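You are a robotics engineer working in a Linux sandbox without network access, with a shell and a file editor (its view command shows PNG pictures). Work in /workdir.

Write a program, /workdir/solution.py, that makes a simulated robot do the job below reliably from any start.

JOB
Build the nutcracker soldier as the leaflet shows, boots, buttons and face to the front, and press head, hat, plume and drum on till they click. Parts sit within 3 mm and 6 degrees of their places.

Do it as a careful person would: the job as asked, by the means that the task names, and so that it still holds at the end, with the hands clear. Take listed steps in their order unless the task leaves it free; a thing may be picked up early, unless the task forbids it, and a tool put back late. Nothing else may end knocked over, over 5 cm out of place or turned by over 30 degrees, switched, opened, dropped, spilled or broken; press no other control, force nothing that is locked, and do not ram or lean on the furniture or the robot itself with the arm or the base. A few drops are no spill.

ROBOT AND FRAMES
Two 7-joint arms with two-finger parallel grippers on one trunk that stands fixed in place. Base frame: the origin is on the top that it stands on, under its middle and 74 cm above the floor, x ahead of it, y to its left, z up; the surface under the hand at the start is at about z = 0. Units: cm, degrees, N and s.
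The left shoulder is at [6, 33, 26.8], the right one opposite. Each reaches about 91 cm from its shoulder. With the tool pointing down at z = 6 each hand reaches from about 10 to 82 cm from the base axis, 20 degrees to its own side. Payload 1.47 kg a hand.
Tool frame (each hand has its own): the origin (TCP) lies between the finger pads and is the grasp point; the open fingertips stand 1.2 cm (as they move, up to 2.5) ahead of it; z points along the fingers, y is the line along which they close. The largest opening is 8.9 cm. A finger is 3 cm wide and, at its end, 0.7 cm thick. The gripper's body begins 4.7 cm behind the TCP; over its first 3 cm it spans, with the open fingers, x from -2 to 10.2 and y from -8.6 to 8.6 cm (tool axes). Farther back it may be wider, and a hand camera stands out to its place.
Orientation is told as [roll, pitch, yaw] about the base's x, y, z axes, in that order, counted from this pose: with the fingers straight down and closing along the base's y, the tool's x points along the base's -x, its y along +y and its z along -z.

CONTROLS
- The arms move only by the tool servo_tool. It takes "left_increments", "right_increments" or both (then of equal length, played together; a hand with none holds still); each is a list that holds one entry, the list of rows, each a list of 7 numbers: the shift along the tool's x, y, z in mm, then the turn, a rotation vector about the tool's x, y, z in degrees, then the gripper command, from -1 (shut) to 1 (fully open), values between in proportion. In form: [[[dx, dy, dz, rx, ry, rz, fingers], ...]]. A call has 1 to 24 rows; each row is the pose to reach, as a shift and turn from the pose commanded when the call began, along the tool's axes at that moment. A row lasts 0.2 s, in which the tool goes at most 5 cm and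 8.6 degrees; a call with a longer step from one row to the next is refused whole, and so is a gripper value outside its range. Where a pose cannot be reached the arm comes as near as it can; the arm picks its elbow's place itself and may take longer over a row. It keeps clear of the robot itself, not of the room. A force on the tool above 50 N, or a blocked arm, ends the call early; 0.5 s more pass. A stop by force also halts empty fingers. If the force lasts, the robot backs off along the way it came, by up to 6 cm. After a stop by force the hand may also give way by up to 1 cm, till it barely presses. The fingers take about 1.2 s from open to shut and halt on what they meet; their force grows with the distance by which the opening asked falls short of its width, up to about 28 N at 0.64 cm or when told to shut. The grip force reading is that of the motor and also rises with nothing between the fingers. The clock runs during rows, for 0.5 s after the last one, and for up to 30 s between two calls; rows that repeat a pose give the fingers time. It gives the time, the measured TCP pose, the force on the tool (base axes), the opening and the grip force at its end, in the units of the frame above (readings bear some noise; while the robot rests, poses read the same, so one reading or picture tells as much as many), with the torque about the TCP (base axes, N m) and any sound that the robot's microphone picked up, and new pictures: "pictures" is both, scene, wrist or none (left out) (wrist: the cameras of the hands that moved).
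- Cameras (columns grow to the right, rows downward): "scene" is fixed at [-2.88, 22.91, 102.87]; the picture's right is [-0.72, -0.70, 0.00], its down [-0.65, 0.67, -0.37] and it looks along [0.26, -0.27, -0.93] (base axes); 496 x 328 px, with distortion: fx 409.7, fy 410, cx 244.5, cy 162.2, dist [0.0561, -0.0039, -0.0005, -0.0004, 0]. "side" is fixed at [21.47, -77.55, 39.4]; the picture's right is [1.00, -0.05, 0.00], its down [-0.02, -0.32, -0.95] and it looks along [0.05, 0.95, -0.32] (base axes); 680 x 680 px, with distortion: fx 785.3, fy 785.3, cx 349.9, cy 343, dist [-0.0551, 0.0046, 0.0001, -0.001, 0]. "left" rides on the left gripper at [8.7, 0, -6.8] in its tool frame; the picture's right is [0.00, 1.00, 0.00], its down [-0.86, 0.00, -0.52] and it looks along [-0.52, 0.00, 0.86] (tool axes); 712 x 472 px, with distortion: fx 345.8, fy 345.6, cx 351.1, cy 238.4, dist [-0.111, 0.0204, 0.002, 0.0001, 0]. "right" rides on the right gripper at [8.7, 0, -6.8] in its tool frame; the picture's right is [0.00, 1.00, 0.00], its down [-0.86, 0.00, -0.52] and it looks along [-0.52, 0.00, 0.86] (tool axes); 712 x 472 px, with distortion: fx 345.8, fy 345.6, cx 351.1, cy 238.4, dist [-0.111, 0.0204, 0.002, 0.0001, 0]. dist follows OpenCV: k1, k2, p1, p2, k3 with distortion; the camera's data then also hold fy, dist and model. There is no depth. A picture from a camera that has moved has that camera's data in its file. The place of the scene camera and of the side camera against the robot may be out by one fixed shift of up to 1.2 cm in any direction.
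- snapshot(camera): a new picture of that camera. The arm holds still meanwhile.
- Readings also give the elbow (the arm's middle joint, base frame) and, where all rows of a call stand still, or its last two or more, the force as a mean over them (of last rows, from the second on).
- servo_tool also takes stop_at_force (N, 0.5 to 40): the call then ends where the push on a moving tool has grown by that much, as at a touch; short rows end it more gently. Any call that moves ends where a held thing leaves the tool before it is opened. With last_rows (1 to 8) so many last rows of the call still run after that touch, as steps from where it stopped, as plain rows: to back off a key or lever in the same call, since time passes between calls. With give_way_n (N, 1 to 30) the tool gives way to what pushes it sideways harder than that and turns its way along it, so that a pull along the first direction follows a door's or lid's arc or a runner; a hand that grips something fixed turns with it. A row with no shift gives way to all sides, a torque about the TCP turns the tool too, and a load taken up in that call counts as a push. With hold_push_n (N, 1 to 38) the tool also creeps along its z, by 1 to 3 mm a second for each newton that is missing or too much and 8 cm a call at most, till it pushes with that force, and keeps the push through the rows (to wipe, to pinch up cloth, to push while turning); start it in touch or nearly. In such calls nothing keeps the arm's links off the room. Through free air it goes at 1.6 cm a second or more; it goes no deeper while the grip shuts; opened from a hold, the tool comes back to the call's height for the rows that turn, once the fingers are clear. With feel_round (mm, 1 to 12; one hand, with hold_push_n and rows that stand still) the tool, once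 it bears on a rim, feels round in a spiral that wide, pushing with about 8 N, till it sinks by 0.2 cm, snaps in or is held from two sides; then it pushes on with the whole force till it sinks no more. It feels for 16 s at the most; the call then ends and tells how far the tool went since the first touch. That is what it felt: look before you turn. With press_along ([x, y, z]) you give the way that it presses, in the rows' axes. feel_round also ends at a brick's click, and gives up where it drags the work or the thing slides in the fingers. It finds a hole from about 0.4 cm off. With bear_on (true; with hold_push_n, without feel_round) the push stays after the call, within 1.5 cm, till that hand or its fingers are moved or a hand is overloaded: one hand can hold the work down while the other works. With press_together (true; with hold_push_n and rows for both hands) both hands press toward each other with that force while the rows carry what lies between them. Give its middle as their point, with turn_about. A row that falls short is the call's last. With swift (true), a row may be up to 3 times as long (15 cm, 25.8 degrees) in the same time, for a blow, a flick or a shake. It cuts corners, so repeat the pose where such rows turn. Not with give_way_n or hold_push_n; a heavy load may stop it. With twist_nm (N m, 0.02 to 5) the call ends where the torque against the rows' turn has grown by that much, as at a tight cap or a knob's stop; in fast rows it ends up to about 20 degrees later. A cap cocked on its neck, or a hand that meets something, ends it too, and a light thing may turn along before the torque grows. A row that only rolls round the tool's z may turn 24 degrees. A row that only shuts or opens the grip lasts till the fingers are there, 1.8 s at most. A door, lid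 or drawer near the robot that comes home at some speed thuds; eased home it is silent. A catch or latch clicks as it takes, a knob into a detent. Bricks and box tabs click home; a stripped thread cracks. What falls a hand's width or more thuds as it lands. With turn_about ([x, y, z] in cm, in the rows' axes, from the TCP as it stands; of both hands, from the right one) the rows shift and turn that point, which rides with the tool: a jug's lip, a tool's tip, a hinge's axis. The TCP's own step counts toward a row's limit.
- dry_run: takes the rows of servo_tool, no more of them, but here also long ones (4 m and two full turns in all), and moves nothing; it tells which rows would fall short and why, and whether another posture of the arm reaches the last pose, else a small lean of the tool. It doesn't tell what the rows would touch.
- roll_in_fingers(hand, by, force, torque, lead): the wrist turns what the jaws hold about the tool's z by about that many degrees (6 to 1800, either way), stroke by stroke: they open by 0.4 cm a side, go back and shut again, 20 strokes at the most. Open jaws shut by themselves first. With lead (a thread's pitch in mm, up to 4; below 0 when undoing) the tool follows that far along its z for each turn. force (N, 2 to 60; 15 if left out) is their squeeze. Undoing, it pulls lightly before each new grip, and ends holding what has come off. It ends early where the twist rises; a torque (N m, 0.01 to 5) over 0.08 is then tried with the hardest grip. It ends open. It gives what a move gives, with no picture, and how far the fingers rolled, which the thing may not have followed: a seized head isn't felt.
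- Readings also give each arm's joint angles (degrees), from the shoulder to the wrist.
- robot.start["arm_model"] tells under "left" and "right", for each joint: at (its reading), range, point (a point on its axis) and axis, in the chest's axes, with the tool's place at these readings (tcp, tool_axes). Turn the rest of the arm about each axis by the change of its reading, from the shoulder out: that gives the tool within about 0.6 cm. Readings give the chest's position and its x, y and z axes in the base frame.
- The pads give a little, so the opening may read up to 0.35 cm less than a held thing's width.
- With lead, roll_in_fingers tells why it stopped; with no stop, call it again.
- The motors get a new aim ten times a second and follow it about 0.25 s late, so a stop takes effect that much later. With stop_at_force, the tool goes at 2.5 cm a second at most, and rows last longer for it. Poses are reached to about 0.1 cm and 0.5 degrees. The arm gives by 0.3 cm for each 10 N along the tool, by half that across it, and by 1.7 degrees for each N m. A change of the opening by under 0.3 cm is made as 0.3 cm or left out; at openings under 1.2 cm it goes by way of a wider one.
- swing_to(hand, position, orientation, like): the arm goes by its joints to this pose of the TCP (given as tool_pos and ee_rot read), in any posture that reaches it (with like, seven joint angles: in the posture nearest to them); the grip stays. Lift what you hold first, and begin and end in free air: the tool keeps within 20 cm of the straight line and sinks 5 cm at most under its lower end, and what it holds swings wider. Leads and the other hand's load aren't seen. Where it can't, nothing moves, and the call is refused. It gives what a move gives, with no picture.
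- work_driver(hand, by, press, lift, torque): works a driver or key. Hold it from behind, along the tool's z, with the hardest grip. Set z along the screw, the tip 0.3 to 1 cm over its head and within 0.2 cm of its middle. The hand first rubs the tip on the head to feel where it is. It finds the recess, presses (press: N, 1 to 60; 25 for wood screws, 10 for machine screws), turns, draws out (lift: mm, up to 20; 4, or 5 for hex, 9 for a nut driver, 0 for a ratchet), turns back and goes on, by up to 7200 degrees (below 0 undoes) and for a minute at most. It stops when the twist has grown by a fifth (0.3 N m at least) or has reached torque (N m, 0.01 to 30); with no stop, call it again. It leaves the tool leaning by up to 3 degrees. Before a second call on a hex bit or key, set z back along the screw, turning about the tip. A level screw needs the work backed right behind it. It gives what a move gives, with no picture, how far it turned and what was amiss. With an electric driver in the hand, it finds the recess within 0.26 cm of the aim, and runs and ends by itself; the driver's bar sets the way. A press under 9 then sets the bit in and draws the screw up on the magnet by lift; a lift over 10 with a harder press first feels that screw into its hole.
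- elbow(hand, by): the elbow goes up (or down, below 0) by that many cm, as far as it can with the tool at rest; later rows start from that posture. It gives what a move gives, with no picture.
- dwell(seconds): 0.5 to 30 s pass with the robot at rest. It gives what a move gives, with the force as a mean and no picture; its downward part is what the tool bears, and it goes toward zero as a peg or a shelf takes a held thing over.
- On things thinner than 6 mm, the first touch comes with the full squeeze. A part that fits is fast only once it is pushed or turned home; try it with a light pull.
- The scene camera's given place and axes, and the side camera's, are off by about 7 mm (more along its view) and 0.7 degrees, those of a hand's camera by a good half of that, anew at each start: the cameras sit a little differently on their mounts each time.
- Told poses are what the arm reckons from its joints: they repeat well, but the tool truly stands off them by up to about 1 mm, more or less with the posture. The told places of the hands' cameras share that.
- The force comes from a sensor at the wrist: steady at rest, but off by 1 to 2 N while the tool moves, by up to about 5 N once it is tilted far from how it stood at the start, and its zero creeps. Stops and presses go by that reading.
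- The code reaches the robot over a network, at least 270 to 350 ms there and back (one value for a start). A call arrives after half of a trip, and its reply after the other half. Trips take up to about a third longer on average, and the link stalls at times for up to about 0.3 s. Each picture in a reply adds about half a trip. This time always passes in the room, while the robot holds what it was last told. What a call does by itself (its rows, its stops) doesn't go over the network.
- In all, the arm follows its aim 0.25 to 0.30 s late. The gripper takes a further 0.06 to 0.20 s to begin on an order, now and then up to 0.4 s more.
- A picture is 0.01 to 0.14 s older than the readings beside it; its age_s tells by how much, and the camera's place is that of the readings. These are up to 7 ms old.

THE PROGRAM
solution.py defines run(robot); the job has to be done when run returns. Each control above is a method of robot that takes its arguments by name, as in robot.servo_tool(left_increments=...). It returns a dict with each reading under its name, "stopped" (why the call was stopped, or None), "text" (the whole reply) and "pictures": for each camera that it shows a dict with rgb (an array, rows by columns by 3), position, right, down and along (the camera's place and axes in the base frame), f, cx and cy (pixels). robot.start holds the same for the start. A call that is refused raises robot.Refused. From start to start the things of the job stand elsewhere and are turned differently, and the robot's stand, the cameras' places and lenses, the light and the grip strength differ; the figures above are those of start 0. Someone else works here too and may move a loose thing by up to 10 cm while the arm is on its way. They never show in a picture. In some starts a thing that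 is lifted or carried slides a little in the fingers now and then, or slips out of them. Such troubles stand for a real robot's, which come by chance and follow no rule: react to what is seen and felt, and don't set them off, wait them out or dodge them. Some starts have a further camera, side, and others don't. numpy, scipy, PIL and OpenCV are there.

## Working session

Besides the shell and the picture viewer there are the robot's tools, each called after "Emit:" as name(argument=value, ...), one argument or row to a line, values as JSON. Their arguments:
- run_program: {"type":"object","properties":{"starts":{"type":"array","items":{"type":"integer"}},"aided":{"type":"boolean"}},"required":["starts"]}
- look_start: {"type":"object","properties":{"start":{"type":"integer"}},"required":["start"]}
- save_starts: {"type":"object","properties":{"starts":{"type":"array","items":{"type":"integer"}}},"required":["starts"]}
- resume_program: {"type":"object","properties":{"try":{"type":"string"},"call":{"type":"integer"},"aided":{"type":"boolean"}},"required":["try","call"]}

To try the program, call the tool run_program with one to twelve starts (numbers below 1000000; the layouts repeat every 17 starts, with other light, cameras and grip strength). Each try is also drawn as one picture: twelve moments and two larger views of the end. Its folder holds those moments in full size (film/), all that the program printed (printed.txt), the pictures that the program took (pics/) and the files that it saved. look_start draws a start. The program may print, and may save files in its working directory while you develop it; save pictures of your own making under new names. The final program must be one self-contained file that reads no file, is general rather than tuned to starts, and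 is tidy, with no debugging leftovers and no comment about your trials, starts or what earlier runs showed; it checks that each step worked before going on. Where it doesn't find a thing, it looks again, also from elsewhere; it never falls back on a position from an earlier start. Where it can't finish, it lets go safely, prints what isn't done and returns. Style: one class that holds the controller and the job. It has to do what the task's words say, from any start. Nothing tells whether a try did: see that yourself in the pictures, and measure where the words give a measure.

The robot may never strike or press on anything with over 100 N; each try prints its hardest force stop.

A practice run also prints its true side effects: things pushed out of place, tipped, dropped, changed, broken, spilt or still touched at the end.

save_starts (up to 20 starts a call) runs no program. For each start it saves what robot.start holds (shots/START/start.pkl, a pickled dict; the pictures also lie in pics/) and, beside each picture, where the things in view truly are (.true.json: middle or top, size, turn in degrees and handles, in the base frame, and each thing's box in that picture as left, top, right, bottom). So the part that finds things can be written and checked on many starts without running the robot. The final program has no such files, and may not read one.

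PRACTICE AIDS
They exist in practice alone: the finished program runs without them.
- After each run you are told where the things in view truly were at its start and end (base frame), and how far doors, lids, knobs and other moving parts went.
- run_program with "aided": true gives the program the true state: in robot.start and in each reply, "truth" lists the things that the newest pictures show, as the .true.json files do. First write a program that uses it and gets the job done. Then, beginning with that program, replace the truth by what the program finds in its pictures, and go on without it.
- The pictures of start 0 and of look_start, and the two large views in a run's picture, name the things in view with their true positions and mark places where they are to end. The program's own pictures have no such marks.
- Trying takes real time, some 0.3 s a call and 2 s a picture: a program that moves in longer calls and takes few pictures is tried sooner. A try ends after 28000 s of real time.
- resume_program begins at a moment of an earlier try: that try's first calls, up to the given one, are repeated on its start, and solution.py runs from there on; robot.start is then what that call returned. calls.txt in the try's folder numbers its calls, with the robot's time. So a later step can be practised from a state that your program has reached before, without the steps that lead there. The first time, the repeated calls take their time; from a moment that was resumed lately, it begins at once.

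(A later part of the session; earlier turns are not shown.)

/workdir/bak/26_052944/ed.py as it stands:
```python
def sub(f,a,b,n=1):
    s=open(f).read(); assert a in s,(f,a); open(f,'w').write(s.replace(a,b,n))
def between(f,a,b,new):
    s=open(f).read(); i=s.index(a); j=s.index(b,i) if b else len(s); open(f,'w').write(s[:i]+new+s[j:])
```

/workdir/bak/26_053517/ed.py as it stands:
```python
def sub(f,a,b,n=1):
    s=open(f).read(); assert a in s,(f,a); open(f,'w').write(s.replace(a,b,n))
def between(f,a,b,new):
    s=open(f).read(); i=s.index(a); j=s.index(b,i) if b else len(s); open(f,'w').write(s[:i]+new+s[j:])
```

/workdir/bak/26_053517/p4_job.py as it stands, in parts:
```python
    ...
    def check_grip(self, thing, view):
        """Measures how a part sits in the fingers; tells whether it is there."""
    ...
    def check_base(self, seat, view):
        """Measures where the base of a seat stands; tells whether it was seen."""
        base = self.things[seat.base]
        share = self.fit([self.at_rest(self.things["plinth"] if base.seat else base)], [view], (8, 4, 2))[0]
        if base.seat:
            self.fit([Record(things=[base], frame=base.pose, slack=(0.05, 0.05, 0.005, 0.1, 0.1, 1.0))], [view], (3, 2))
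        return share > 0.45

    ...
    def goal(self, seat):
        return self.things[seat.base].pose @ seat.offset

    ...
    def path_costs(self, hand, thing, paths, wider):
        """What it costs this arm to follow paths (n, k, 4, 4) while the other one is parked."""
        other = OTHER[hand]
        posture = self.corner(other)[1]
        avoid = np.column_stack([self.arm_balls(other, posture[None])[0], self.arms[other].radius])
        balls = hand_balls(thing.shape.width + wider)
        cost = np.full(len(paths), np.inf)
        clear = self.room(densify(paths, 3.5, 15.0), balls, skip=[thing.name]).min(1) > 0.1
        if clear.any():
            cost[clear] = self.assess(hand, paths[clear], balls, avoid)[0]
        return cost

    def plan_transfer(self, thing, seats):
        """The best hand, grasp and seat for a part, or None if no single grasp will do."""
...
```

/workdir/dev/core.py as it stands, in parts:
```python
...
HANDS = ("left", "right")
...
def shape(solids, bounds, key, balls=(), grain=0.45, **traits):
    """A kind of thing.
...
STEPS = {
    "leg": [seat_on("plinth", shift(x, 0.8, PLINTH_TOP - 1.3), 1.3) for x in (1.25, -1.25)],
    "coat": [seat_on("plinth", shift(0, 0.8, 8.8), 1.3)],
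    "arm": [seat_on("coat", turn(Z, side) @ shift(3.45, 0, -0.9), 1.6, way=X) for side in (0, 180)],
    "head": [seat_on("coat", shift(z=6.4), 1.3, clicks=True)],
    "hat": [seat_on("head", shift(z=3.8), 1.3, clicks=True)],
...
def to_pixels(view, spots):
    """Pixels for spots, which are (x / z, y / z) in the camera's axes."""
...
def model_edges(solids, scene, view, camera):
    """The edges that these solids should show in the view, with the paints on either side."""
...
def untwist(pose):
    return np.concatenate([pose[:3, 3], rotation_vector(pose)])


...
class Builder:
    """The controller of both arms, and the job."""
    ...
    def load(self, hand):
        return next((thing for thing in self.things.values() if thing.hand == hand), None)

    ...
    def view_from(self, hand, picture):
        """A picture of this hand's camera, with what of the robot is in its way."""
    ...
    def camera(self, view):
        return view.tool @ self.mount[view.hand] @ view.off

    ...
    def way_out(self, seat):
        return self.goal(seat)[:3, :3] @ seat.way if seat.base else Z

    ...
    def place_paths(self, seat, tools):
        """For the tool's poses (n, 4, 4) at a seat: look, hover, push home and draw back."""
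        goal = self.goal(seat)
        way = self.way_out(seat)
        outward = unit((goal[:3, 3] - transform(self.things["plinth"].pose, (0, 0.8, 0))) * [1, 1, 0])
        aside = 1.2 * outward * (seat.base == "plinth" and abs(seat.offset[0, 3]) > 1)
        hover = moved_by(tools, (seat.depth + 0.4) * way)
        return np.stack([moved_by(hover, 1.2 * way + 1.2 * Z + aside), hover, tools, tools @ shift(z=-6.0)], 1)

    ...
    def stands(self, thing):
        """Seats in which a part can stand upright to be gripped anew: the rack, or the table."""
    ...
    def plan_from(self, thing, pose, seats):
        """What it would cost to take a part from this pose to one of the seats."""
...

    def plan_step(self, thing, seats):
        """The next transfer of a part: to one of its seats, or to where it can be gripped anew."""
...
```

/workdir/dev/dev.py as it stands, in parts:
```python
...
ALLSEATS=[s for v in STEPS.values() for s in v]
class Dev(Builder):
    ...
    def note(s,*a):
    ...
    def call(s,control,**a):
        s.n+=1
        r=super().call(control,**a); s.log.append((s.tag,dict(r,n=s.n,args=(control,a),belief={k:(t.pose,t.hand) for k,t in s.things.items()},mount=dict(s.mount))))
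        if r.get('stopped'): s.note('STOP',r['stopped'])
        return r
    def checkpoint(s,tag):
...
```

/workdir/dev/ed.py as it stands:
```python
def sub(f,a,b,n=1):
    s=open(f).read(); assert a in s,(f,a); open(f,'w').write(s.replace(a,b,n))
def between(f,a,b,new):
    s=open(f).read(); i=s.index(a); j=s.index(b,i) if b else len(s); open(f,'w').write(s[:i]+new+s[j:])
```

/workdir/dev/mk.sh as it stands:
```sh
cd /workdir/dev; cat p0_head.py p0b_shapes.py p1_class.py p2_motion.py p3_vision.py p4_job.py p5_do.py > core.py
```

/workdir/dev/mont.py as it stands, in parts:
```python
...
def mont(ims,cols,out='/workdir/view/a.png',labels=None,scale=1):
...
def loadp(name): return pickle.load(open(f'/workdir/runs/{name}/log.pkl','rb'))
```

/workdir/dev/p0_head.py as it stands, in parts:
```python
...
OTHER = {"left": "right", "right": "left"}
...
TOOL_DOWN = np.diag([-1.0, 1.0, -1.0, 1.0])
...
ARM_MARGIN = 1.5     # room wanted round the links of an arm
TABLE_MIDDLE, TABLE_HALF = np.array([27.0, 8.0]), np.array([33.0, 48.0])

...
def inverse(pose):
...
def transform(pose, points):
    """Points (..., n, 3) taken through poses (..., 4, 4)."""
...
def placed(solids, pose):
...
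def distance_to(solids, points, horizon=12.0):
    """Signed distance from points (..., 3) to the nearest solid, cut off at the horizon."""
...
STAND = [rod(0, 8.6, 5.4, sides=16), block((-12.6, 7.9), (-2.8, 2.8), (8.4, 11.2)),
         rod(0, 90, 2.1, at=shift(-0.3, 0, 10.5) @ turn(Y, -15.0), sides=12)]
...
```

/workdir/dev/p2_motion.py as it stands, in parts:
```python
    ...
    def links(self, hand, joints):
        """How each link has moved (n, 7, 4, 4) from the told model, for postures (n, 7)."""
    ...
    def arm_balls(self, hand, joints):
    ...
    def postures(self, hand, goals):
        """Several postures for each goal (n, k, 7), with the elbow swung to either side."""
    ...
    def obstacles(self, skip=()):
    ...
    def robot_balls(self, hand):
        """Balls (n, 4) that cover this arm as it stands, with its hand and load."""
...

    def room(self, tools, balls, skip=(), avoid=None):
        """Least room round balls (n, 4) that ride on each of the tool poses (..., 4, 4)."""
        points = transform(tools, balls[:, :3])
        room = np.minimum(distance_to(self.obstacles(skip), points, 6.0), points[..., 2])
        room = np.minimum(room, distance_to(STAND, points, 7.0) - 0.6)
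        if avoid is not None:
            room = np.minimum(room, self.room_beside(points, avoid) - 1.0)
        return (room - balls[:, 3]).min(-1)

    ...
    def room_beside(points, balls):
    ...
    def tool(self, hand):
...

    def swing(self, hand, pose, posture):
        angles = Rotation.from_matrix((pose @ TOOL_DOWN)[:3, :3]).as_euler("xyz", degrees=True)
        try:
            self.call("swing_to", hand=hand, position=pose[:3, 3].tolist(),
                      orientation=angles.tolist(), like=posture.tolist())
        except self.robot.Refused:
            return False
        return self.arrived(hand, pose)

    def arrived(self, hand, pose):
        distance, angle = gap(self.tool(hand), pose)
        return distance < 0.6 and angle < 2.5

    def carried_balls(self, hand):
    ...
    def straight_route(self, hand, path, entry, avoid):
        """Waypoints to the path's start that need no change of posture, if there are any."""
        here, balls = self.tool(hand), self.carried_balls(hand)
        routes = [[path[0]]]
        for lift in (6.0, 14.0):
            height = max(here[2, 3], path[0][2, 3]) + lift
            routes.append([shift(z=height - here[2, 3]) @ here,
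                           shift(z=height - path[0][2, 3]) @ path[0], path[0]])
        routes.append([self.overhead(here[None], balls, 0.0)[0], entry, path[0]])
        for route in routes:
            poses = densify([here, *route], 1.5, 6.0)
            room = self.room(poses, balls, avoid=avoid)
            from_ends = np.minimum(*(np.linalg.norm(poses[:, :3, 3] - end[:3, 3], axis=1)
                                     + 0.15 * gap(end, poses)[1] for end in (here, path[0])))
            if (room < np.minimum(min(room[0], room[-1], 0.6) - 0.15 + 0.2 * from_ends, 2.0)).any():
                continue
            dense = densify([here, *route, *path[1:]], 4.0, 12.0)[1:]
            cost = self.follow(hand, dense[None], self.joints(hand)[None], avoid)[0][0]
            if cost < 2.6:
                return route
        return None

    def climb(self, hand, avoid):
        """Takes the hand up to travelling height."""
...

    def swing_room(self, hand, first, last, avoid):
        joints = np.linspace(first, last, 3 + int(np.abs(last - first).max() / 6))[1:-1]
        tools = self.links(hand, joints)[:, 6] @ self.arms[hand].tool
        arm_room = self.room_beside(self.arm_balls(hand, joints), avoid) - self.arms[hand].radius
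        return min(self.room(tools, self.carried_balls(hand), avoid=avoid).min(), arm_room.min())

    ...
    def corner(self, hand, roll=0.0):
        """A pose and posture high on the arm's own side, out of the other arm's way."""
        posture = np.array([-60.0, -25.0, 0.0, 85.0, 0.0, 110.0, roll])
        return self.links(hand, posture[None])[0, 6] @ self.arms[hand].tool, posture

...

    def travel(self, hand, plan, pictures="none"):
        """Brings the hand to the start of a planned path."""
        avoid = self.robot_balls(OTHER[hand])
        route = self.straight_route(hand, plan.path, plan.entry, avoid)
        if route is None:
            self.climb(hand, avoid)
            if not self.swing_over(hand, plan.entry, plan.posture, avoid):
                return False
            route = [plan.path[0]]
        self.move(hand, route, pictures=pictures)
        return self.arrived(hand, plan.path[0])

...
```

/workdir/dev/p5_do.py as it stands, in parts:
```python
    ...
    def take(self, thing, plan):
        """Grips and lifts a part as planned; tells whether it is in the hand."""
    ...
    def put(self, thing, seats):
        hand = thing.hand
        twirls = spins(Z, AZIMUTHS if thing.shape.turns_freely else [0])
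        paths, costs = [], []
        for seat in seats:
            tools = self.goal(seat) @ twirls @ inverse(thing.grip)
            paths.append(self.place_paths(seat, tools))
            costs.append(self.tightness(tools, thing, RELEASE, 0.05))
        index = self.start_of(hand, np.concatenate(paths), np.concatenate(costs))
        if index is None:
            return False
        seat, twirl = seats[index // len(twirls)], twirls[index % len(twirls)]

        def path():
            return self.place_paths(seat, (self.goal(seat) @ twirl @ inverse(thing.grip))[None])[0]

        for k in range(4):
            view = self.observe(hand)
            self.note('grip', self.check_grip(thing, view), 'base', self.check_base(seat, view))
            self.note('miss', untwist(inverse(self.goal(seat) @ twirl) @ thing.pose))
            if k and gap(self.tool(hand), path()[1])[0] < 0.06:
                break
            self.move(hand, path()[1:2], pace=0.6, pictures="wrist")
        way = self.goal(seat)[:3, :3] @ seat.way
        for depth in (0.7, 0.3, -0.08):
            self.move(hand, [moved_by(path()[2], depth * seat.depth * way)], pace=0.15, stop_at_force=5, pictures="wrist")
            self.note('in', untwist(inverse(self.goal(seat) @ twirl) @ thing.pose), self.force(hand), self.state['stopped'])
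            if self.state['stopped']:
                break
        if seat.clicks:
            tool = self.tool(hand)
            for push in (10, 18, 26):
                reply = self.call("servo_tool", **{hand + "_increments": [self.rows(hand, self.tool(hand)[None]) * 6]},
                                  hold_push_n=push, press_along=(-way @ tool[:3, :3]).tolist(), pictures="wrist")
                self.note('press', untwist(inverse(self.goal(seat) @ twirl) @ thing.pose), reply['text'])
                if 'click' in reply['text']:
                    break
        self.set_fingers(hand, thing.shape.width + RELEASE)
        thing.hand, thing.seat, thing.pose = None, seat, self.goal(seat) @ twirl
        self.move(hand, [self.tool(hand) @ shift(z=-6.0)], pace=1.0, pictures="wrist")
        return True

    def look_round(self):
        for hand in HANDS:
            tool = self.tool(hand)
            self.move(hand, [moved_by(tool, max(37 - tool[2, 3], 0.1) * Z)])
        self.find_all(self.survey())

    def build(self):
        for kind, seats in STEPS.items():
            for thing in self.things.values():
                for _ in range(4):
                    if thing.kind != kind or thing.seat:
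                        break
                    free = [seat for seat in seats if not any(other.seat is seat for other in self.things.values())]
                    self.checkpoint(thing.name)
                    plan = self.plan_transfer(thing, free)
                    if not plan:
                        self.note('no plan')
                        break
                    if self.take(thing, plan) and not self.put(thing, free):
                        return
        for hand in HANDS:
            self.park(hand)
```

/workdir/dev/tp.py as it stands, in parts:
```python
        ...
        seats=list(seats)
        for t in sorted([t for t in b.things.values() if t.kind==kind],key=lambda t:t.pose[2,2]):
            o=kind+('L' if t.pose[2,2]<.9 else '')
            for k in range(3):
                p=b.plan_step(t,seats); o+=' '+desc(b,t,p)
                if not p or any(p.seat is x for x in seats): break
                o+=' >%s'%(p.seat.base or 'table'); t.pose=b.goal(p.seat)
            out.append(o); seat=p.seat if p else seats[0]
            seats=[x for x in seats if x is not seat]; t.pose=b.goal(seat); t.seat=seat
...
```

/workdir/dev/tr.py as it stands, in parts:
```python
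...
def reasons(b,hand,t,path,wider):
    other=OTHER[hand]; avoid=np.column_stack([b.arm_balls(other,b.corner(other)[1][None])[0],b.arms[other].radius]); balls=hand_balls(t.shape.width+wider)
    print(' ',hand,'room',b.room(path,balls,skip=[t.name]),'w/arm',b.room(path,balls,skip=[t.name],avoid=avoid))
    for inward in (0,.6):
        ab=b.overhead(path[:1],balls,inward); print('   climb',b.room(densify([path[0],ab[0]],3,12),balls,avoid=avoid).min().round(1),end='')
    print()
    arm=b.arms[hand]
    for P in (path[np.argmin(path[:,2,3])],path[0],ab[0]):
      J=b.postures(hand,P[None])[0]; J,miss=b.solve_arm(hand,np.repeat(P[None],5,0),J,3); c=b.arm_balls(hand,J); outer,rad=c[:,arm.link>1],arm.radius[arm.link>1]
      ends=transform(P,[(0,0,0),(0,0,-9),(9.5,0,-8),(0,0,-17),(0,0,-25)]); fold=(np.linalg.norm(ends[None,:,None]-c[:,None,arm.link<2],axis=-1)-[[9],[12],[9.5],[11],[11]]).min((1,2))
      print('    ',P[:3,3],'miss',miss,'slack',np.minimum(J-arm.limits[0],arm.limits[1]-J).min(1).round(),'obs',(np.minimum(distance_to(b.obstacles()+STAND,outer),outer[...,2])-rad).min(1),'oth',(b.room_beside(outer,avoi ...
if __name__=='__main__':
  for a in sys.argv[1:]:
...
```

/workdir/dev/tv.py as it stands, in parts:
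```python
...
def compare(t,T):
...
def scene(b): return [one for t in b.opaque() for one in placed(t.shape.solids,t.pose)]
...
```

```bash
cd /workdir/dev; export OMP_NUM_THREADS=1 OPENBLAS_NUM_THREADS=1; cat > e1.py <<'EOF'
from ed import *
f='p2_motion.py'
sub(f,'[-60.0, -25.0, 0.0, 85.0, 0.0, 110.0, roll]','[85.0, -6.0, -140.0, 38.0, 0.0, 135.0, roll]')
f='p4_job.py'
s=open(f).read().rstrip('\n')+'''

    def first_of(self, parts, seats):
        """Which of two like parts goes first, and into which seat, so that both go most easily."""
        if len(parts) == 1:
            return parts[0], seats
        options = []
        for (first, second), (mine, other) in product((parts, parts[::-1]), (seats, seats[::-1])):
            actual, cost = first.pose, min(self.plan_from(first, first.pose, [mine]), 9)
            if cost == 9 and not self.plan_transfer(first, self.stands(first)):
                cost = 20
            first.pose = self.goal(mine)
            options.append((cost + min(self.plan_from(second, second.pose, [other]), 9), first, [mine]))
            first.pose = actual
        return min(options, key=lambda option: option[0])[1:]

'''
open(f,'w').write(s)
f='tp.py'
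between(f,'        for t in sorted(',"            o=kind",'''        while any(t.kind==kind and not t.seat for t in b.things.values()):
            t,mine=b.first_of([t for t in b.things.values() if t.kind==kind and not t.seat],seats)
''')
sub(f,'plan_step(t,seats)','plan_step(t,mine)')
sub(f,"            out.append(o);","            if kind in('leg','arm','head') or not p or p.cost>4: out.append(o)\n            pass;")
f='p5_do.py'
between(f,'        for kind, seats in STEPS','        for hand in HANDS:\n            self.park','''        for kind, seats in STEPS.items():
            for _ in seats:
                free = [seat for seat in seats if not any(other.seat is seat for other in self.things.values())]
                parts = [thing for thing in self.things.values() if thing.kind == kind and not thing.seat]
                if not parts:
                    break
                thing, free = self.first_of(parts, free)
                for _ in range(6):
                    self.checkpoint(thing.name)
                    plan = self.plan_step(thing, free)
                    if not plan:
                        self.note('no plan')
                        return
                    self.note('plan', plan.hand, plan.seat.base, round(plan.cost, 1), untwist(plan.grasp))
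                    if self.take(thing, plan) and not self.put(thing, [plan.seat]):
                        return
                    if thing.seat:
                        break
''')
sub(f,'AZIMUTHS if thing.shape.turns_freely else [0]','AZIMUTHS if seats[0].any_spin or (thing.shape.turns_freely and seats[0].base) else [0]')
sub(f,"""            self.note('grip', self.check_grip(thing, view), 'base', self.check_base(seat, view))""","""            self.note('grip', self.check_grip(thing, view), 'base', seat.base and self.check_base(seat, view))""")
sub(f,"way = self.goal(seat)[:3, :3] @ seat.way","way = self.way_out(seat)")
sub(f,"thing.hand, thing.seat, thing.pose = None, seat, self.goal(seat) @ twirl","thing.hand, thing.pose = None, self.goal(seat) @ twirl\n        thing.seat = seat if seat.base not in (None, 'rack') else None")
EOF
python e1.py; sh mk.sh; (python tp.py 0 1 3 5 6 8 > o1 2>&1 & python tp.py 9 10 11 12 13 14 > o2 2>&1; wait); cat o1 o2
```

```text
0 151s leg l s-15 a180 c0.4|legL r s-105 a-89 c8.9 >table l s75 a91 c6.6 >rack l s-30 a180 c1.1|arm r s0 a180 c3.2|armL r s90 a-78 c11.3 >table l s-45 a102 c7.8 >rack r s0 a-15 c1.7|head l s0 a105 c0.5
1 93s leg r s0 a30 c0.4|legL l s-120 a-104 c9.6 >table r s60 a91 c6.4 >rack l s-15 a180 c1.1|arm l s-15 a0 c1.1|arm r s-15 a0 c1.7|headL r s-45 a-146 c3.4
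3 36s legL l s75 a76 c8.1 >rack l s-15 a0 c1.1|leg r s0 a180 c0.4|arm l s0 a0 c1.0|arm l s-15 a0 c1.3|headL r s-30 a-145 c3.0
5 31s legL l s45 a106 c3.7|leg l s0 a-165 c0.6|arm r s-15 a0 c1.2|arm r s0 a0 c1.0|head l s0 a150 c0.5
6 82s leg l s-45 a90 c1.1|legL l s-105 a-90 c12.6 >table r s60 a75 c7.4 >rack l s-45 a180 c1.1|arm l s-15 a0 c1.2|arm l s0 a0 c1.6|headL l s60 a65 c7.1
8 71s legL r s90 a-47 c7.9 >rack l s-15 a165 c1.2|legL l s-120 a30 c14.3 >table l s-30 a30 c7.2|arm l s0 a0 c1.7|arm l s0 a0 c1.2|headL l s-60 a-145 c4.1
9 39s leg l s0 a30 c0.4|legL l s-45 a-76 c10.0 >rack r s15 a0 c0.6|arm r s0 a0 c1.0|arm l s0 a0 c2.1|headL l s-75 a-144 c3.2
10 39s leg l s-15 a150 c1.2|legL l s75 a105 c10.6 >rack l s-60 a180 c2.8|arm r s0 a0 c1.0|arm r s-15 a-165 c4.8|headL l s-75 a-146 c3.4
11 99s legL l s75 a120 c10.0 >rack r s0 a0 c0.4|legL r s120 a12 c9.7 >table l s-60 a-168 c5.7 >rack r s0 a0 c0.4|arm r s15 a15 c3.6|arm l s0 a0 c2.9|headL l s-60 a-146 c3.2
12 34s legL l s60 a-99 c2.7|leg l s0 a180 c0.4|arm r s0 a0 c1.0|arm l s0 a0 c1.0|head l s0 a135 c0.5
13 33s legL l s-45 a-164 c2.1|leg l s-15 a180 c0.7|arm l s0 a0 c1.0|arm r s0 a0 c1.0|headL l s75 a35 c3.0
14 36s legL l s75 a105 c8.3 >rack l s-30 a15 c0.9|leg r s0 a0 c0.4|arm l s15 a0 c1.8|arm l s0 a0 c1.0|headL r s-30 a-145 c3.4
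```

Emit:
run_program(
  starts=[12,5],
  aided=true,
)

```text
start 12: the program ran to its end; ended at 125 s after 38 calls; force stops 0; side effects: nc leg0 is still touched; picture: runs/007_start12/film.png
truly, at the start (base frame, cm): nutcracker plinth middle [38.0, -0.9, 1.6], turned 2.0 degrees; booted leg middle [30.1, 18.5, 2.8], turned 41.0 degrees; booted leg middle [52.9, 33.1, 4.8], turned 140.0 degrees; soldier coat middle [21.5, -7.9, 3.9], turned -105.0 degrees; soldier arm middle [21.3, 34.7, 3.7], turned -50.0 degrees; soldier arm middle [46.2, 11.4, 3.7], turned 32.0 degrees; gilt staff middle [43.7, 24.1, 8.3], turned -90.0 degrees; soldier head middle [17.4, -16.4, 2.6], turned -105.0 degrees; soldier hat middle [45.2, -12.6, 1.9], turned -88.0 degrees; hat plume middle [43.5, 30.0, 3.2], turned -90.0 degrees; toy drum middle [26.6, -20.9, 1.4], turned -83.0 degrees; art brush middle [44.8, 56.5, 12.5], turned 5.0 degrees; art brush middle [45.5, 55.5, 12.6], turned 8.0 degrees; art brush middle [44.0, 53.2, 12.6], turned -72.0 degrees; art brush middle [45.0, 53.8, 12.6], turned -40.0 degrees; tall glass middle [43.3, 55.1, 7.5], turned -90.0 degrees
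truly, at the end (base frame, cm): nutcracker plinth middle [38.0, -0.9, 1.6], turned 2.0 degrees; booted leg middle [29.6, 2.9, 32.5], turned 38.0 degrees; booted leg middle [52.9, 33.1, 4.8], turned 140.0 degrees; soldier coat middle [21.5, -7.9, 3.9], turned -105.0 degrees; soldier arm middle [21.3, 34.7, 3.7], turned -50.0 degrees; soldier arm middle [46.2, 11.4, 3.7], turned 32.0 degrees; gilt staff middle [43.7, 24.1, 8.3], turned -90.0 degrees; soldier head middle [17.4, -16.4, 2.6], turned -105.0 degrees; soldier hat middle [45.2, -12.6, 1.9], turned -88.0 degrees; hat plume middle [43.5, 30.0, 3.2], turned -90.0 degrees; toy drum middle [26.6, -20.9, 1.4], turned -83.0 degrees; drying rack middle [36.5, 27.0, 1.2], turned -90.0 degrees; nutcracker leaflet middle [63.1, 8.0, 13.3], turned -93.0 degrees
clock 124 real 149

start 5: the program ran to its end; ended at 175 s after 55 calls; force stops 0; side effects: nc leg0 is still touched; picture: runs/007_start5/film.png
truly, at the start (base frame, cm): nutcracker plinth middle [35.5, -1.6, 1.6], turned -51.0 degrees; booted leg middle [18.5, 26.1, 2.3], turned 108.0 degrees; booted leg middle [45.1, 18.5, 4.8], turned 63.0 degrees; soldier coat middle [31.8, -35.5, 3.9], turned -39.0 degrees; soldier arm middle [15.0, 4.2, 3.7], turned -111.0 degrees; soldier arm middle [17.7, 17.1, 3.7], turned -109.0 degrees; gilt staff middle [38.1, 22.3, 8.3], turned -90.0 degrees; soldier head middle [24.2, -16.5, 2.6], turned -78.0 degrees; soldier hat middle [21.1, -6.4, 1.9], turned -91.0 degrees; hat plume middle [38.2, 28.3, 3.2], turned -90.0 degrees; toy drum middle [36.0, -18.3, 1.4], turned -80.0 degrees; nutcracker leaflet middle [58.3, 2.9, 13.3], turned -89.0 degrees; drying rack middle [31.1, 25.4, 1.2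], turned -90.0 degrees; art brush middle [39.0, 48.2, 12.6], turned -72.0 degrees; art brush middle [40.0, 48.8, 12.6], turned -40.0 degrees; art brush middle [40.5, 50.5, 12.6], turned 8.0 degrees
truly, at the end (base frame, cm): nutcracker plinth middle [35.5, -1.6, 1.6], turned -51.0 degrees; booted leg middle [18.4, 26.0, 32.6], turned 109.0 degrees; booted leg middle [45.1, 18.5, 4.8], turned 63.0 degrees; soldier coat middle [31.8, -35.5, 3.9], turned -39.0 degrees; soldier arm middle [15.0, 4.2, 3.7], turned -111.0 degrees; soldier arm middle [17.7, 17.1, 3.7], turned -109.0 degrees; gilt staff middle [38.1, 22.3, 8.3], turned -90.0 degrees; soldier head middle [24.2, -16.5, 2.6], turned -78.0 degrees; soldier hat middle [21.1, -6.4, 1.9], turned -91.0 degrees; hat plume middle [38.2, 28.3, 3.2], turned -90.0 degrees; toy drum middle [36.0, -18.3, 1.4], turned -80.0 degrees; drying rack middle [31.1, 25.4, 1.2], turned -90.0 degrees; art brush middle [39.0, 48.2, 12.6], turned -72.0 degrees; art brush middle [40.0, 48.8, 12.6], turned -40.0 degrees; art brush middle [40.5, 50.5, 12.6], turned 8.0 degrees; art brush middle [39.8, 51.5, 12.5], turned 5.0 degrees
clock 175 real 217
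```

```bash
cd /workdir/runs; cat 007_start12/notes.txt 007_start5/notes.txt; cd ../dev; cat > lg.py <<'EOF'
import pickle,sys,numpy as np
from types import SimpleNamespace
np.set_printoptions(precision=2,suppress=True,linewidth=220)
L=pickle.load(open(f'/workdir/runs/{sys.argv[1]}/log.pkl','rb')); a,b=int(sys.argv[2]),int(sys.argv[3])
for t,r in L[1:]:
    if a<=r['n']<=b:
        c,A=r['args']; h=A.get('hand') or A.get('camera') or ('left' if 'left_increments' in A else 'right')
        if 'clock' not in r or c=='snapshot': print(r['n'],c); continue
        print(r['n'],'%.0f'%r['clock'],c[:5],h[0],len(A[h+'_increments'][0]) if c=='servo_tool' else '',r[h+'_tool_pos'],r[h+'_ee_rot'],'F',r[h+'_wrist_force'],'o',r[h+'_opening'],r[h+'_gripper_force'],'P' if r.get('pictures') else '',r['stopped'] or '',np.round(r[h+'_joint angles']).astype(int) if 'j' in sys.argv else '')
        if 't' in sys.argv: print('    ',r['text'])
EOF
python lg.py 007_start12 22 40 j;  python lg.py 007_start5 22 60 j
```

```text
28 77 one leg ---
28 77 one leg plan right plinth 2.7 [ -0.27  -1.63   4.9  -91.37 107.52  37.85]
26 69 one leg ---
26 69 one leg plan left plinth 4.2 [ -0.42   1.44   4.9  116.46 -87.47  48.24]
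33 111 one leg ---
33 111 one leg plan left plinth 3.8 [ -0.38   1.45   4.9  114.9  -88.95  47.59]
35 115 one leg ---
35 115 one leg plan left plinth 3.8 [ -0.38   1.45   4.9  114.9  -88.95  47.59]
37 120 one leg ---
37 120 one leg plan left plinth 3.8 [ -0.38   1.45   4.9  114.9  -88.95  47.59]
39 126 one leg ---
39 126 one leg plan left plinth 3.8 [ -0.38   1.45   4.9  114.9  -88.95  47.59]
41 131 one leg ---
41 131 one leg plan left plinth 3.8 [ -0.38   1.45   4.9  114.9  -88.95  47.59]
43 136 one leg ---
43 136 one leg plan left plinth 3.6 [ -0.38   1.45   4.9  114.9  -88.95  47.59]
45 153 one leg ---
45 153 one leg plan left plinth 3.6 [ -0.38   1.45   4.9  114.9  -88.95  47.59]
47 158 one leg ---
47 158 one leg plan left plinth 3.5 [ -0.5    1.57   4.9  117.99 -85.97  48.87]
22 59 servo r 2 [27.95, -23.99, 36.06] [-0.1, 0.0, -89.6] F [-0.1, -0.3, 0.2] o 8.88 0.1 P  [ 23 -46   0 133   0  94 -68]
23 63 swing r  [23.32, -62.01, 61.61] [-2.8, 3.9, 147.0] F [-0.4, 0.2, -0.2] o 8.88 0.0   [  78   -6 -131   38   -1  135  -22]
24 67 swing r  [32.02, -21.98, 35.95] [0.1, 0.1, -180.0] F [0.2, -0.1, 0.0] o 8.88 0.1   [ 22 -38   1 128   0  89  22]
25 68 servo r 2 [32.02, -21.99, 36.06] [0.0, 0.1, -180.0] F [0.1, -0.1, 0.0] o 8.88 0.0 P  [ 22 -38   1 128   0  90  22]
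26 72 swing r  [23.27, -62.0, 61.66] [-4.2, -2.0, 67.3] F [0.0, -0.1, -0.1] o 8.88 0.0   [  77   -7 -129   38   -2  135   59]
27 76 swing r  [28.02, -32.02, 35.99] [0.0, -0.1, 90.1] F [0.4, -0.6, 0.2] o 8.88 0.1   [  1 -50   1 134   1  95  91]
28 77 servo r 2 [28.03, -32.01, 35.99] [0.0, -0.1, 90.1] F [0.3, -0.2, 0.3] o 8.88 0.1 P  [  1 -50   1 134   1  95  91]
29 102 servo r 2 [28.02, -32.01, 35.98] [0.0, -0.1, 90.1] F [0.5, -0.2, 0.2] o 3.68 0.1   [  1 -50   1 134   1  95  91]
30 106 swing r  [23.33, -61.93, 61.61] [-1.4, -4.4, 21.2] F [0.4, 0.2, 0.1] o 3.68 0.0   [  76   -7 -128   38   -2  135  105]
31 110 swing r  [30.12, 9.88, 33.13] [14.8, 20.5, 131.4] F [0.2, -0.1, -0.8] o 3.68 0.1   [ 68  24  -2  68 -12 110 116]
32 112 servo r 6 [30.29, 21.22, 14.27] [14.4, 20.2, 131.0] F [0.1, -0.2, -0.4] o 3.68 0.2 P  [ 70  53   0  51 -10  98 122]
33 115 servo r 5 [30.39, 19.57, 6.49] [15.7, 19.8, 131.9] F [0.3, 0.0, -0.6] o 3.68 0.0 P  [ 69  52   0  65 -10  86 122]
34 118 servo r 7 [30.41, 18.3, 3.9] [16.4, 19.6, 132.1] F [0.3, -0.2, -0.5] o 3.68 0.1   [ 69  52   0  70  -9  82 122]
35 120 servo r 2 [30.41, 18.3, 3.9] [16.4, 19.6, 132.1] F [0.3, -0.2, -0.3] o 2.08 28.0   [ 69  52   0  70  -9  82 122]
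36 121 servo r 5 [30.41, 18.28, 7.97] [16.4, 19.6, 132.1] F [-0.1, -0.5, -0.8] o 2.08 27.9   [ 69  49   0  69  -9  86 122]
37 124 servo r 8 [30.04, 2.74, 33.68] [16.4, 19.6, 132.1] F [-0.1, -0.4, -0.9] o 2.08 27.4   [ 65  10  -2  86 -12 106 113]
22 59 swing r  [31.99, -22.0, 36.0] [0.1, 0.0, 179.9] F [0.1, -0.1, 0.1] o 8.89 0.1   [ 22 -38   1 128   0  90  23]
23 60 servo r 2 [32.01, -22.02, 36.01] [0.0, 0.0, 179.9] F [0.0, 0.1, 0.0] o 8.89 0.0 P  [ 22 -38   1 128   0  90  22]
24 64 swing r  [23.31, -61.95, 61.65] [-4.3, -1.9, 67.5] F [0.2, 0.3, 0.2] o 8.89 0.1   [  74   -7 -126   39   -2  135   59]
25 68 swing r  [28.01, -32.01, 35.99] [-0.1, 0.3, 89.9] F [0.0, 0.0, 0.1] o 8.89 0.0   [  1 -50   1 134   1  95  92]
26 69 servo r 2 [28.03, -32.04, 36.01] [0.1, -0.2, 89.9] F [-0.2, 0.1, -0.2] o 8.89 0.1 P  [  1 -50   1 134   1  95  92]
27 95 servo l 2 [23.31, 61.96, 61.65] [2.4, -4.0, -33.5] F [0.3, -0.1, -0.2] o 3.77 0.1   [  75   -7 -126   38   -3  135   93]
28 98 swing r  [23.3, -62.01, 61.67] [-2.3, -3.8, 33.3] F [-0.2, 0.2, 0.1] o 8.89 0.1   [  80   -7 -133   38   -2  135   93]
29 100 swing l  [23.3, 61.97, 61.6] [3.6, -2.8, -57.0] F [-0.2, 0.5, -0.3] o 3.77 0.2   [  81   -6 -135   38   -1  135   68]
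30 104 swing l  [22.23, 25.67, 33.22] [-16.7, -30.3, -149.9] F [-2.0, 1.0, 0.5] o 3.77 0.1   [ 17 -30  -3 128   7 115  42]
31 106 servo l 6 [22.19, 25.66, 14.29] [-17.3, -30.4, -149.6] F [-2.1, 0.8, 0.4] o 3.77 0.1 P  [ 16 -21  -2 153   7  82  37]
32 108 servo l 5 [20.07, 25.53, 6.74] [-19.0, -30.1, -148.0] F [-2.1, 0.6, 0.5] o 3.77 0.0 P  [ 17 -13   0 161   9  66  37]
33 111 servo l 4 [22.36, 25.48, 10.02] [-18.9, -30.1, -148.0] F [-1.9, 0.9, 0.0] o 3.77 0.1   [ 16 -14  -1 156   8  73  38]
34 114 servo l 2 [22.34, 25.48, 10.01] [-18.9, -30.1, -148.0] F [-2.4, 0.8, 0.0] o 3.77 0.1   [ 16 -14  -1 156   8  73  38]
35 115 servo l 2 [22.24, 25.67, 14.27] [-16.8, -30.4, -149.6] F [-2.1, 0.5, 0.2] o 3.77 0.0 P  [ 16 -22  -1 154   7  82  37]
36 119 servo l 2 [22.23, 25.64, 14.26] [-17.0, -30.7, -149.5] F [-2.2, 0.8, 0.1] o 3.77 0.1   [ 16 -21  -1 153   8  82  37]
37 120 servo l 2 [22.23, 25.64, 14.26] [-17.0, -30.7, -149.5] F [-2.2, 0.9, 0.3] o 3.77 0.0 P  [ 16 -21  -1 153   8  82  37]
38 124 servo l 2 [22.23, 25.64, 14.26] [-17.0, -30.7, -149.5] F [-2.1, 0.8, 0.2] o 3.77 0.1   [ 16 -21  -1 153   8  82  37]
39 126 servo l 2 [22.33, 25.56, 14.24] [-17.0, -30.2, -150.0] F [-2.0, 0.8, 0.2] o 3.77 0.2 P  [ 16 -21  -1 153   7  82  37]
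40 129 servo l 2 [22.32, 25.56, 14.24] [-17.0, -30.2, -150.0] F [-1.7, 0.6, 0.0] o 3.77 0.1   [ 16 -21  -1 153   7  82  37]
41 131 servo l 2 [22.29, 25.65, 14.25] [-17.0, -30.7, -149.5] F [-1.9, 0.8, 0.3] o 3.77 0.0 P  [ 16 -21  -1 153   7  82  37]
42 134 servo l 2 [22.29, 25.65, 14.24] [-17.0, -30.7, -149.5] F [-2.0, 1.0, 0.3] o 3.77 0.1   [ 16 -21  -1 153   7  82  37]
43 136 servo l 2 [22.19, 25.61, 14.21] [-17.0, -30.7, -149.5] F [-2.0, 0.9, 0.2] o 3.77 0.2 P  [ 16 -21  -1 154   8  82  37]
44 151 servo l 2 [22.2, 25.62, 14.21] [-17.0, -30.7, -149.5] F [-1.8, 0.9, 0.1] o 3.77 0.1   [ 16 -21  -1 154   8  82  37]
45 153 servo l 2 [22.27, 25.66, 14.23] [-17.0, -30.7, -149.5] F [-1.9, 0.9, 0.3] o 3.77 0.0 P  [ 15 -21  -1 153   7  82  37]
46 157 servo l 2 [22.27, 25.66, 14.23] [-17.0, -30.7, -149.5] F [-2.1, 0.9, -0.1] o 3.77 0.1   [ 16 -21  -1 153   7  82  37]
47 158 servo l 2 [22.27, 25.57, 14.29] [-16.9, -30.1, -149.5] F [-1.4, 0.3, 0.4] o 3.77 0.1 P  [ 16 -22  -1 154   7  82  37]
48 162 servo l 2 [22.28, 25.58, 14.29] [-17.0, -30.2, -149.5] F [-2.0, 0.7, 0.2] o 3.77 0.1   [ 16 -22  -1 154   7  82  37]
49 163 servo l 3 [22.0, 23.66, 14.49] [-31.2, -22.2, -139.6] F [-1.8, 0.6, 0.3] o 3.77 0.1 P  [ 18 -16   7 149   6  84  55]
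50 166 servo l 5 [19.68, 24.46, 6.46] [-33.2, -21.6, -138.4] F [-1.7, 0.9, 0.6] o 3.77 0.0 P  [ 18  -6   8 157   6  68  57]
51 168 servo l 8 [17.94, 24.92, 3.95] [-35.8, -20.6, -136.3] F [-1.7, 1.1, 0.5] o 3.77 0.0   [ 18  -2   9 160   6  63  60]
52 170 servo l 2 [17.93, 24.92, 3.98] [-35.9, -20.6, -136.3] F [-2.3, 1.3, 1.7] o 2.13 28.0   [ 18  -2   9 159   6  63  60]
53 172 servo l 5 [17.92, 24.9, 7.95] [-35.9, -20.6, -136.3] F [-2.0, 0.7, 0.0] o 2.13 28.6   [ 18 -11   9 159   6  73  60]
54 175 servo l 7 [17.85, 24.87, 34.27] [-35.9, -20.6, -136.3] F [-2.1, 1.1, 0.5] o 2.13 28.1   [ 19 -31   5 128   5 123  61]
```

```bash
cd /workdir/dev; tail -4 /workdir/runs/007_start12/calls.txt; cat > e1.py <<'EOF'
from ed import *
f='dev.py'
sub(f,"""        r=super().call(control,**a); s.log""","""        try: r=super().call(control,**a)
        except s.robot.Refused as e: s.note('REFUSED',control,e,{k:np.round(v,1) for k,v in a.items() if k in('position','orientation','like')}); raise
        s.log""")
EOF
python e1.py; echo "007_start12 28" > resume.txt
```

```text
34 117.7 s servo_tool
35 119.6 s servo_tool
36 121.4 s servo_tool
37 124.0 s servo_tool
```

Emit:
resume_program(
  try="007_start12",
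  call=28,
)

```text
start 12: the program ran to its end; ended at 115 s after 10 calls; force stops 0; side effects: nc leg0 is still touched; picture: runs/008_start12/film.png
truly, at the start (base frame, cm): nutcracker plinth middle [38.0, -0.9, 1.6], turned 2.0 degrees; booted leg middle [30.1, 18.5, 2.8], turned 41.0 degrees; booted leg middle [52.9, 33.1, 4.8], turned 140.0 degrees; soldier coat middle [21.5, -7.9, 3.9], turned -105.0 degrees; soldier arm middle [21.3, 34.7, 3.7], turned -50.0 degrees; soldier arm middle [46.2, 11.4, 3.7], turned 32.0 degrees; gilt staff middle [43.7, 24.1, 8.3], turned -90.0 degrees; soldier head middle [17.4, -16.4, 2.6], turned -105.0 degrees; soldier hat middle [45.2, -12.6, 1.9], turned -88.0 degrees; hat plume middle [43.5, 30.0, 3.2], turned -90.0 degrees; toy drum middle [26.6, -20.9, 1.4], turned -83.0 degrees; art brush middle [44.8, 56.5, 12.5], turned 5.0 degrees; art brush middle [45.5, 55.5, 12.6], turned 8.0 degrees; art brush middle [44.0, 53.2, 12.6], turned -72.0 degrees; art brush middle [45.0, 53.8, 12.6], turned -40.0 degrees; tall glass middle [43.3, 55.1, 7.5], turned -90.0 degrees
truly, at the end (base frame, cm): nutcracker plinth middle [38.0, -0.9, 1.6], turned 2.0 degrees; booted leg middle [29.7, 3.0, 32.6], turned 38.0 degrees; booted leg middle [52.9, 33.1, 4.8], turned 140.0 degrees; soldier coat middle [21.5, -7.9, 3.9], turned -105.0 degrees; soldier arm middle [21.3, 34.7, 3.7], turned -50.0 degrees; soldier arm middle [46.2, 11.4, 3.7], turned 32.0 degrees; gilt staff middle [43.7, 24.1, 8.3], turned -90.0 degrees; soldier head middle [17.4, -16.4, 2.6], turned -105.0 degrees; soldier hat middle [45.2, -12.6, 1.9], turned -88.0 degrees; hat plume middle [43.5, 30.0, 3.2], turned -90.0 degrees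; toy drum middle [26.6, -20.9, 1.4], turned -83.0 degrees; drying rack middle [36.5, 27.0, 1.2], turned -90.0 degrees; nutcracker leaflet middle [63.1, 8.0, 13.3], turned -93.0 degrees
clock 115 real 48
```

```bash
cd /workdir/runs; cat 008_start12/notes.txt; tail -4 008_start12/calls.txt; cd ../dev; python lg.py 008_start12 36 40 j t
```

```text
28 77 one leg ---
28 77 one leg plan right plinth 2.7 [ -0.27  -1.63   4.9  -91.37 107.52  37.85]
38 115 one leg REFUSED swing_to it found no way there; nothing moved {'position': array([ 23.3, -62. ,  61.6]), 'orientation': array([-1.2, -4.4, 18.7]), 'like': array([  85. ,   -6. , -140. ,   38. ,    0. ,  135. ,  106.1])}
34 108.6 s servo_tool
35 110.5 s servo_tool
36 112.3 s servo_tool
37 114.9 s servo_tool
36 112 servo r 5 [30.4, 18.31, 7.93] [16.2, 19.3, 132.2] F [-0.1, -0.2, -0.6] o 2.08 27.5   [ 69  48   0  69  -9  86 122]
     clock: 112.3
left_tool_pos: [23.34, 61.97, 61.61]
left_ee_rot: [2.4, -4.1, -33.1]
left_wrist_force: [-0.2, -0.1, 0.6]
left_moment: [0.01, -0.02, 0.01]
left_opening: 8.88
left_gripper_force: 0.1
left_joint angles: [79.0, -5.8, -133.3, 39.0, -0.3, 134.5, 92.2]
left_elbow: [8.51, 40.21, 55.61]
right_tool_pos: [30.4, 18.31, 7.93]
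right_ee_rot: [16.2, 19.3, 132.2]
right_wrist_force: [-0.1, -0.2, -0.6]
right_moment: [0.0, -0.02, 0.0]
right_opening: 2.08
right_gripper_force: 27.5
right_joint angles: [68.6, 48.5, -0.1, 69.1, -9.2, 85.8, 121.7]
right_elbow: [15.32, -9.31, 42.3]
right joints allow a turn about the tool's z of: [60.0, -320.0]
chest position: [0.01, 0.0, 26.79]
chest axes: [[1.0, 0.0, 0.0], [0.0, 1.0, 0.0], [0.0, 0.0, 1.0]]
37 115 servo r 8 [30.01, 2.95, 33.69] [16.2, 19.4, 132.2] F [0.0, -0.3, -0.7] o 2.08 28.1   [ 64  10  -1  86 -12 106 113]
     clock: 114.9
left_tool_pos: [23.34, 61.97, 61.61]
left_ee_rot: [2.4, -4.1, -33.1]
left_wrist_force: [0.0, 0.0, 0.3]
left_moment: [-0.01, -0.01, 0.0]
left_opening: 8.88
left_gripper_force: 0.0
left_joint angles: [78.9, -5.8, -133.3, 39.0, -0.3, 134.5, 92.2]
left_elbow: [8.51, 40.21, 55.61]
right_tool_pos: [30.01, 2.95, 33.69]
right_ee_rot: [16.2, 19.4, 132.2]
right_wrist_force: [0.0, -0.3, -0.7]
right_moment: [0.01, -0.01, -0.01]
right_opening: 2.08
right_gripper_force: 28.1
right_joint angles: [64.5, 10.0, -1.4, 86.0, -11.6, 106.1, 112.7]
right_elbow: [10.5, -23.82, 54.7]
right joints allow a turn about the tool's z of: [60.0, -290.0]
chest position: [0.01, 0.0, 26.79]
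chest axes: [[1.0, 0.0, 0.0], [0.0, 1.0, 0.0], [0.0, 0.0, 1.0]]
```

```bash
cd /workdir/dev; cat > e1.py <<'EOF'
from ed import *
f='p2_motion.py'
between(f,'    def room(self','        if avoid is not None','''    def room(self, tools, balls, skip=(), avoid=None, enough=1.0):
        """Least room round balls (n, 4) that ride on each of the tool poses (..., 4, 4)."""
        points, horizon = transform(tools, balls[:, :3]), balls[:, 3].max() + enough
        room = np.minimum(distance_to(self.obstacles(skip), points, horizon), points[..., 2])
        room = np.minimum(room, distance_to(STAND, points, horizon + 0.6) - 0.6)
''')
sub(f,"room = self.room(poses, balls, avoid=avoid)\n","room = self.room(poses, balls, avoid=avoid, enough=2.5)\n")
between(f,'    def swing(self','    def arrived','''    def tools_at(self, hand, joints):
        return self.links(hand, joints)[:, 6] @ self.arms[hand].tool

    def swing(self, hand, posture, halvings=2):
        """Goes to a posture by the joints, in two halves if the whole way is refused."""
        pose = self.tools_at(hand, posture[None])[0]
        angles = Rotation.from_matrix((pose @ TOOL_DOWN)[:3, :3]).as_euler("xyz", degrees=True)
        try:
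            self.call("swing_to", hand=hand, position=pose[:3, 3].tolist(),
                      orientation=angles.tolist(), like=posture.tolist())
        except self.robot.Refused:
            return halvings > 0 and all(self.swing(hand, each, halvings - 1)
                                        for each in ((self.joints(hand) + posture) / 2, posture))
        return self.arrived(hand, pose)

''')
between(f,'    def swing_room','    def travel','''    def swing_room(self, hand, postures, avoid):
        """The least room round the hand and the arm on a swing through these postures."""
        joints = np.vstack([np.linspace(first, last, 3 + int(np.abs(last - first).max() / 6))
                            for first, last in zip(postures, postures[1:])])[1:-1]
        arm, tools = self.arms[hand], self.tools_at(hand, joints)
        centres = self.arm_balls(hand, joints)[:, arm.link > 1]
        room = np.minimum(self.room_beside(centres, avoid), distance_to(self.obstacles() + STAND, centres))
        return min(self.room(tools, self.carried_balls(hand), avoid=avoid, enough=3.0).min(),
                   (room - arm.radius[arm.link > 1]).min(), tools[:, 2, 3].min() - 20)

    def swing_over(self, hand, posture, avoid):
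        """Changes posture at travelling height, in a higher or wider arc if need be."""
        here = self.joints(hand)
        detours = [[]] + [[(here + posture) / 2 - [out, back, 0, up, 0, 0, 0]]
                          for out, back, up in ((0, 0, 20), (0, 15, 20), (25, 0, 25), (35, 15, 35), (0, 20, 50))]
        rooms = []
        for detour in detours:
            rooms.append(self.swing_room(hand, [here, *detour, posture], avoid))
            if rooms[-1] > 2:
                break
        return max(rooms) > 0 and all(self.swing(hand, each) for each in [*detours[np.argmax(rooms)], posture])

    def parked(self, hand):
        return np.abs(self.joints(hand) - PARKED)[:6].max() < 20

    def park(self, hand):
        if not self.parked(hand):
            avoid = self.robot_balls(OTHER[hand])
            self.climb(hand, avoid)
            self.swing_over(hand, np.append(PARKED[:6], self.joints(hand)[6].clip(-160, 160)), avoid)

''')
sub(f,"self.swing_over(hand, plan.entry, plan.posture, avoid)","self.swing_over(hand, plan.posture, avoid)")
f='p4_job.py'
sub(f,"""        posture = self.corner(other)[1]
        avoid = np.column_stack([self.arm_balls(other, posture[None])[0], self.arms[other].radius])""","""        avoid = np.column_stack([self.arm_balls(other, PARKED[None])[0], self.arms[other].radius])""")
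f='p0_head.py'
sub(f,"TABLE_MIDDLE,","PARKED = np.array([80.0, -6.0, -135.0, 38.0, 0.0, 135.0, 0.0])  # joints: high up on the arm's own side\nTABLE_MIDDLE,")
sub('tr.py','b.corner(other)[1]','PARKED')
EOF
python e1.py; sh mk.sh; cat > rp.py <<'EOF'
"""replay helpers: builder with beliefs as logged after call n"""
from dev import *
from tv import compare,overlay,scene,kind_of,centre
from mont import mont,loadp
def at(run,n,L=None):
    L=L or loadp(run); b=Builder(Record(start=pickle.load(open(f'/workdir/runs/{run}/start.pkl','rb'))))
    r=[r for t,r in L[1:] if r['n']==n][0]; last=[r for t,r in L[1:] if r['n']<=n and 'left_tool_pos' in r][-1]
    b.state={**last,'pictures':r.get('pictures',{})}; b.mount=dict(r['mount'])
    cps=sorted(int(f.split('cp')[-1][:-4]) for f in glob.glob(f'/workdir/runs/{run}/cp*.pkl')); cp=[c for c in cps if c<n]
    if cp:
        for k,t in pickle.load(open(f'/workdir/runs/{run}/cp{cp[-1]}.pkl','rb'))[0].items():
            if t['seat'] is not None: b.things[k].seat=ALLSEATS[t['seat']]
    for k,(p,h) in r['belief'].items():
        t=b.things[k]; t.pose=p; t.hand=h
        if h: t.grip=inverse(b.tool(h))@p
    V=[b.view_from(h,p) for h,p in b.state['pictures'].items()]
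    return b,(V[0] if V else None),r
def crop(b,v,im,point,half=70,scale=3):
    s=transform(inverse(b.camera(v)),point); c=to_pixels(v,s[:2]/s[2]); M=np.array([[scale,0,scale*(half-c[0])],[0,scale,scale*(half-c[1])]])
    return cv2.warpAffine(im,M,(2*half*scale,)*2,flags=cv2.INTER_CUBIC),M
def shot(b,v,point,names=None,half=70,scale=3,gamma=.7):
    im,M=crop(b,v,(255*(v.rgb/255)**gamma).astype('u1'),point,half,scale); sc=scene(b)+v.robot
    for t in b.things.values():
        if t.pose is None or names is not None and t.name not in names: continue
        e=model_edges(placed(t.shape.solids,t.pose),sc,v,b.camera(v))
        for p in to_pixels(v,e.spots)@M[:,:2].T+M[:,2]: cv2.circle(im,(int(p[0]*16),int(p[1]*16)),16,(0,255,255),-1,cv2.LINE_AA,4)
    return im
if __name__=='__main__':
    run,name=sys.argv[1],sys.argv[2].replace('_',' '); L=loadp(run); ims=[]; lab=[]
    half=int(os.environ.get('H',75))
    for n in sys.argv[3:]:
        b,v,r=at(run,int(n),L); t=b.things[name]; c=transform(t.pose,(0,0,float(os.environ.get('Z',t.shape.height/2))))
        ims.append(shot(b,v,c,None if not os.environ.get('RAW') else [],half,max(1,round(230/half)))); q=compare(t,r['truth']) if 'truth' in r else None
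        lab.append(n+(' d%s y%.0f t%.0f'%(np.round(q[0],2),q[1],q[2]) if q else ''))
    mont(ims,min(4,len(ims)),labels=lab)
EOF
export OMP_NUM_THREADS=1 OPENBLAS_NUM_THREADS=1; python rp.py 007_start5 one_leg 31 32 35 39 47 49 50
```

```text
(no output)
```

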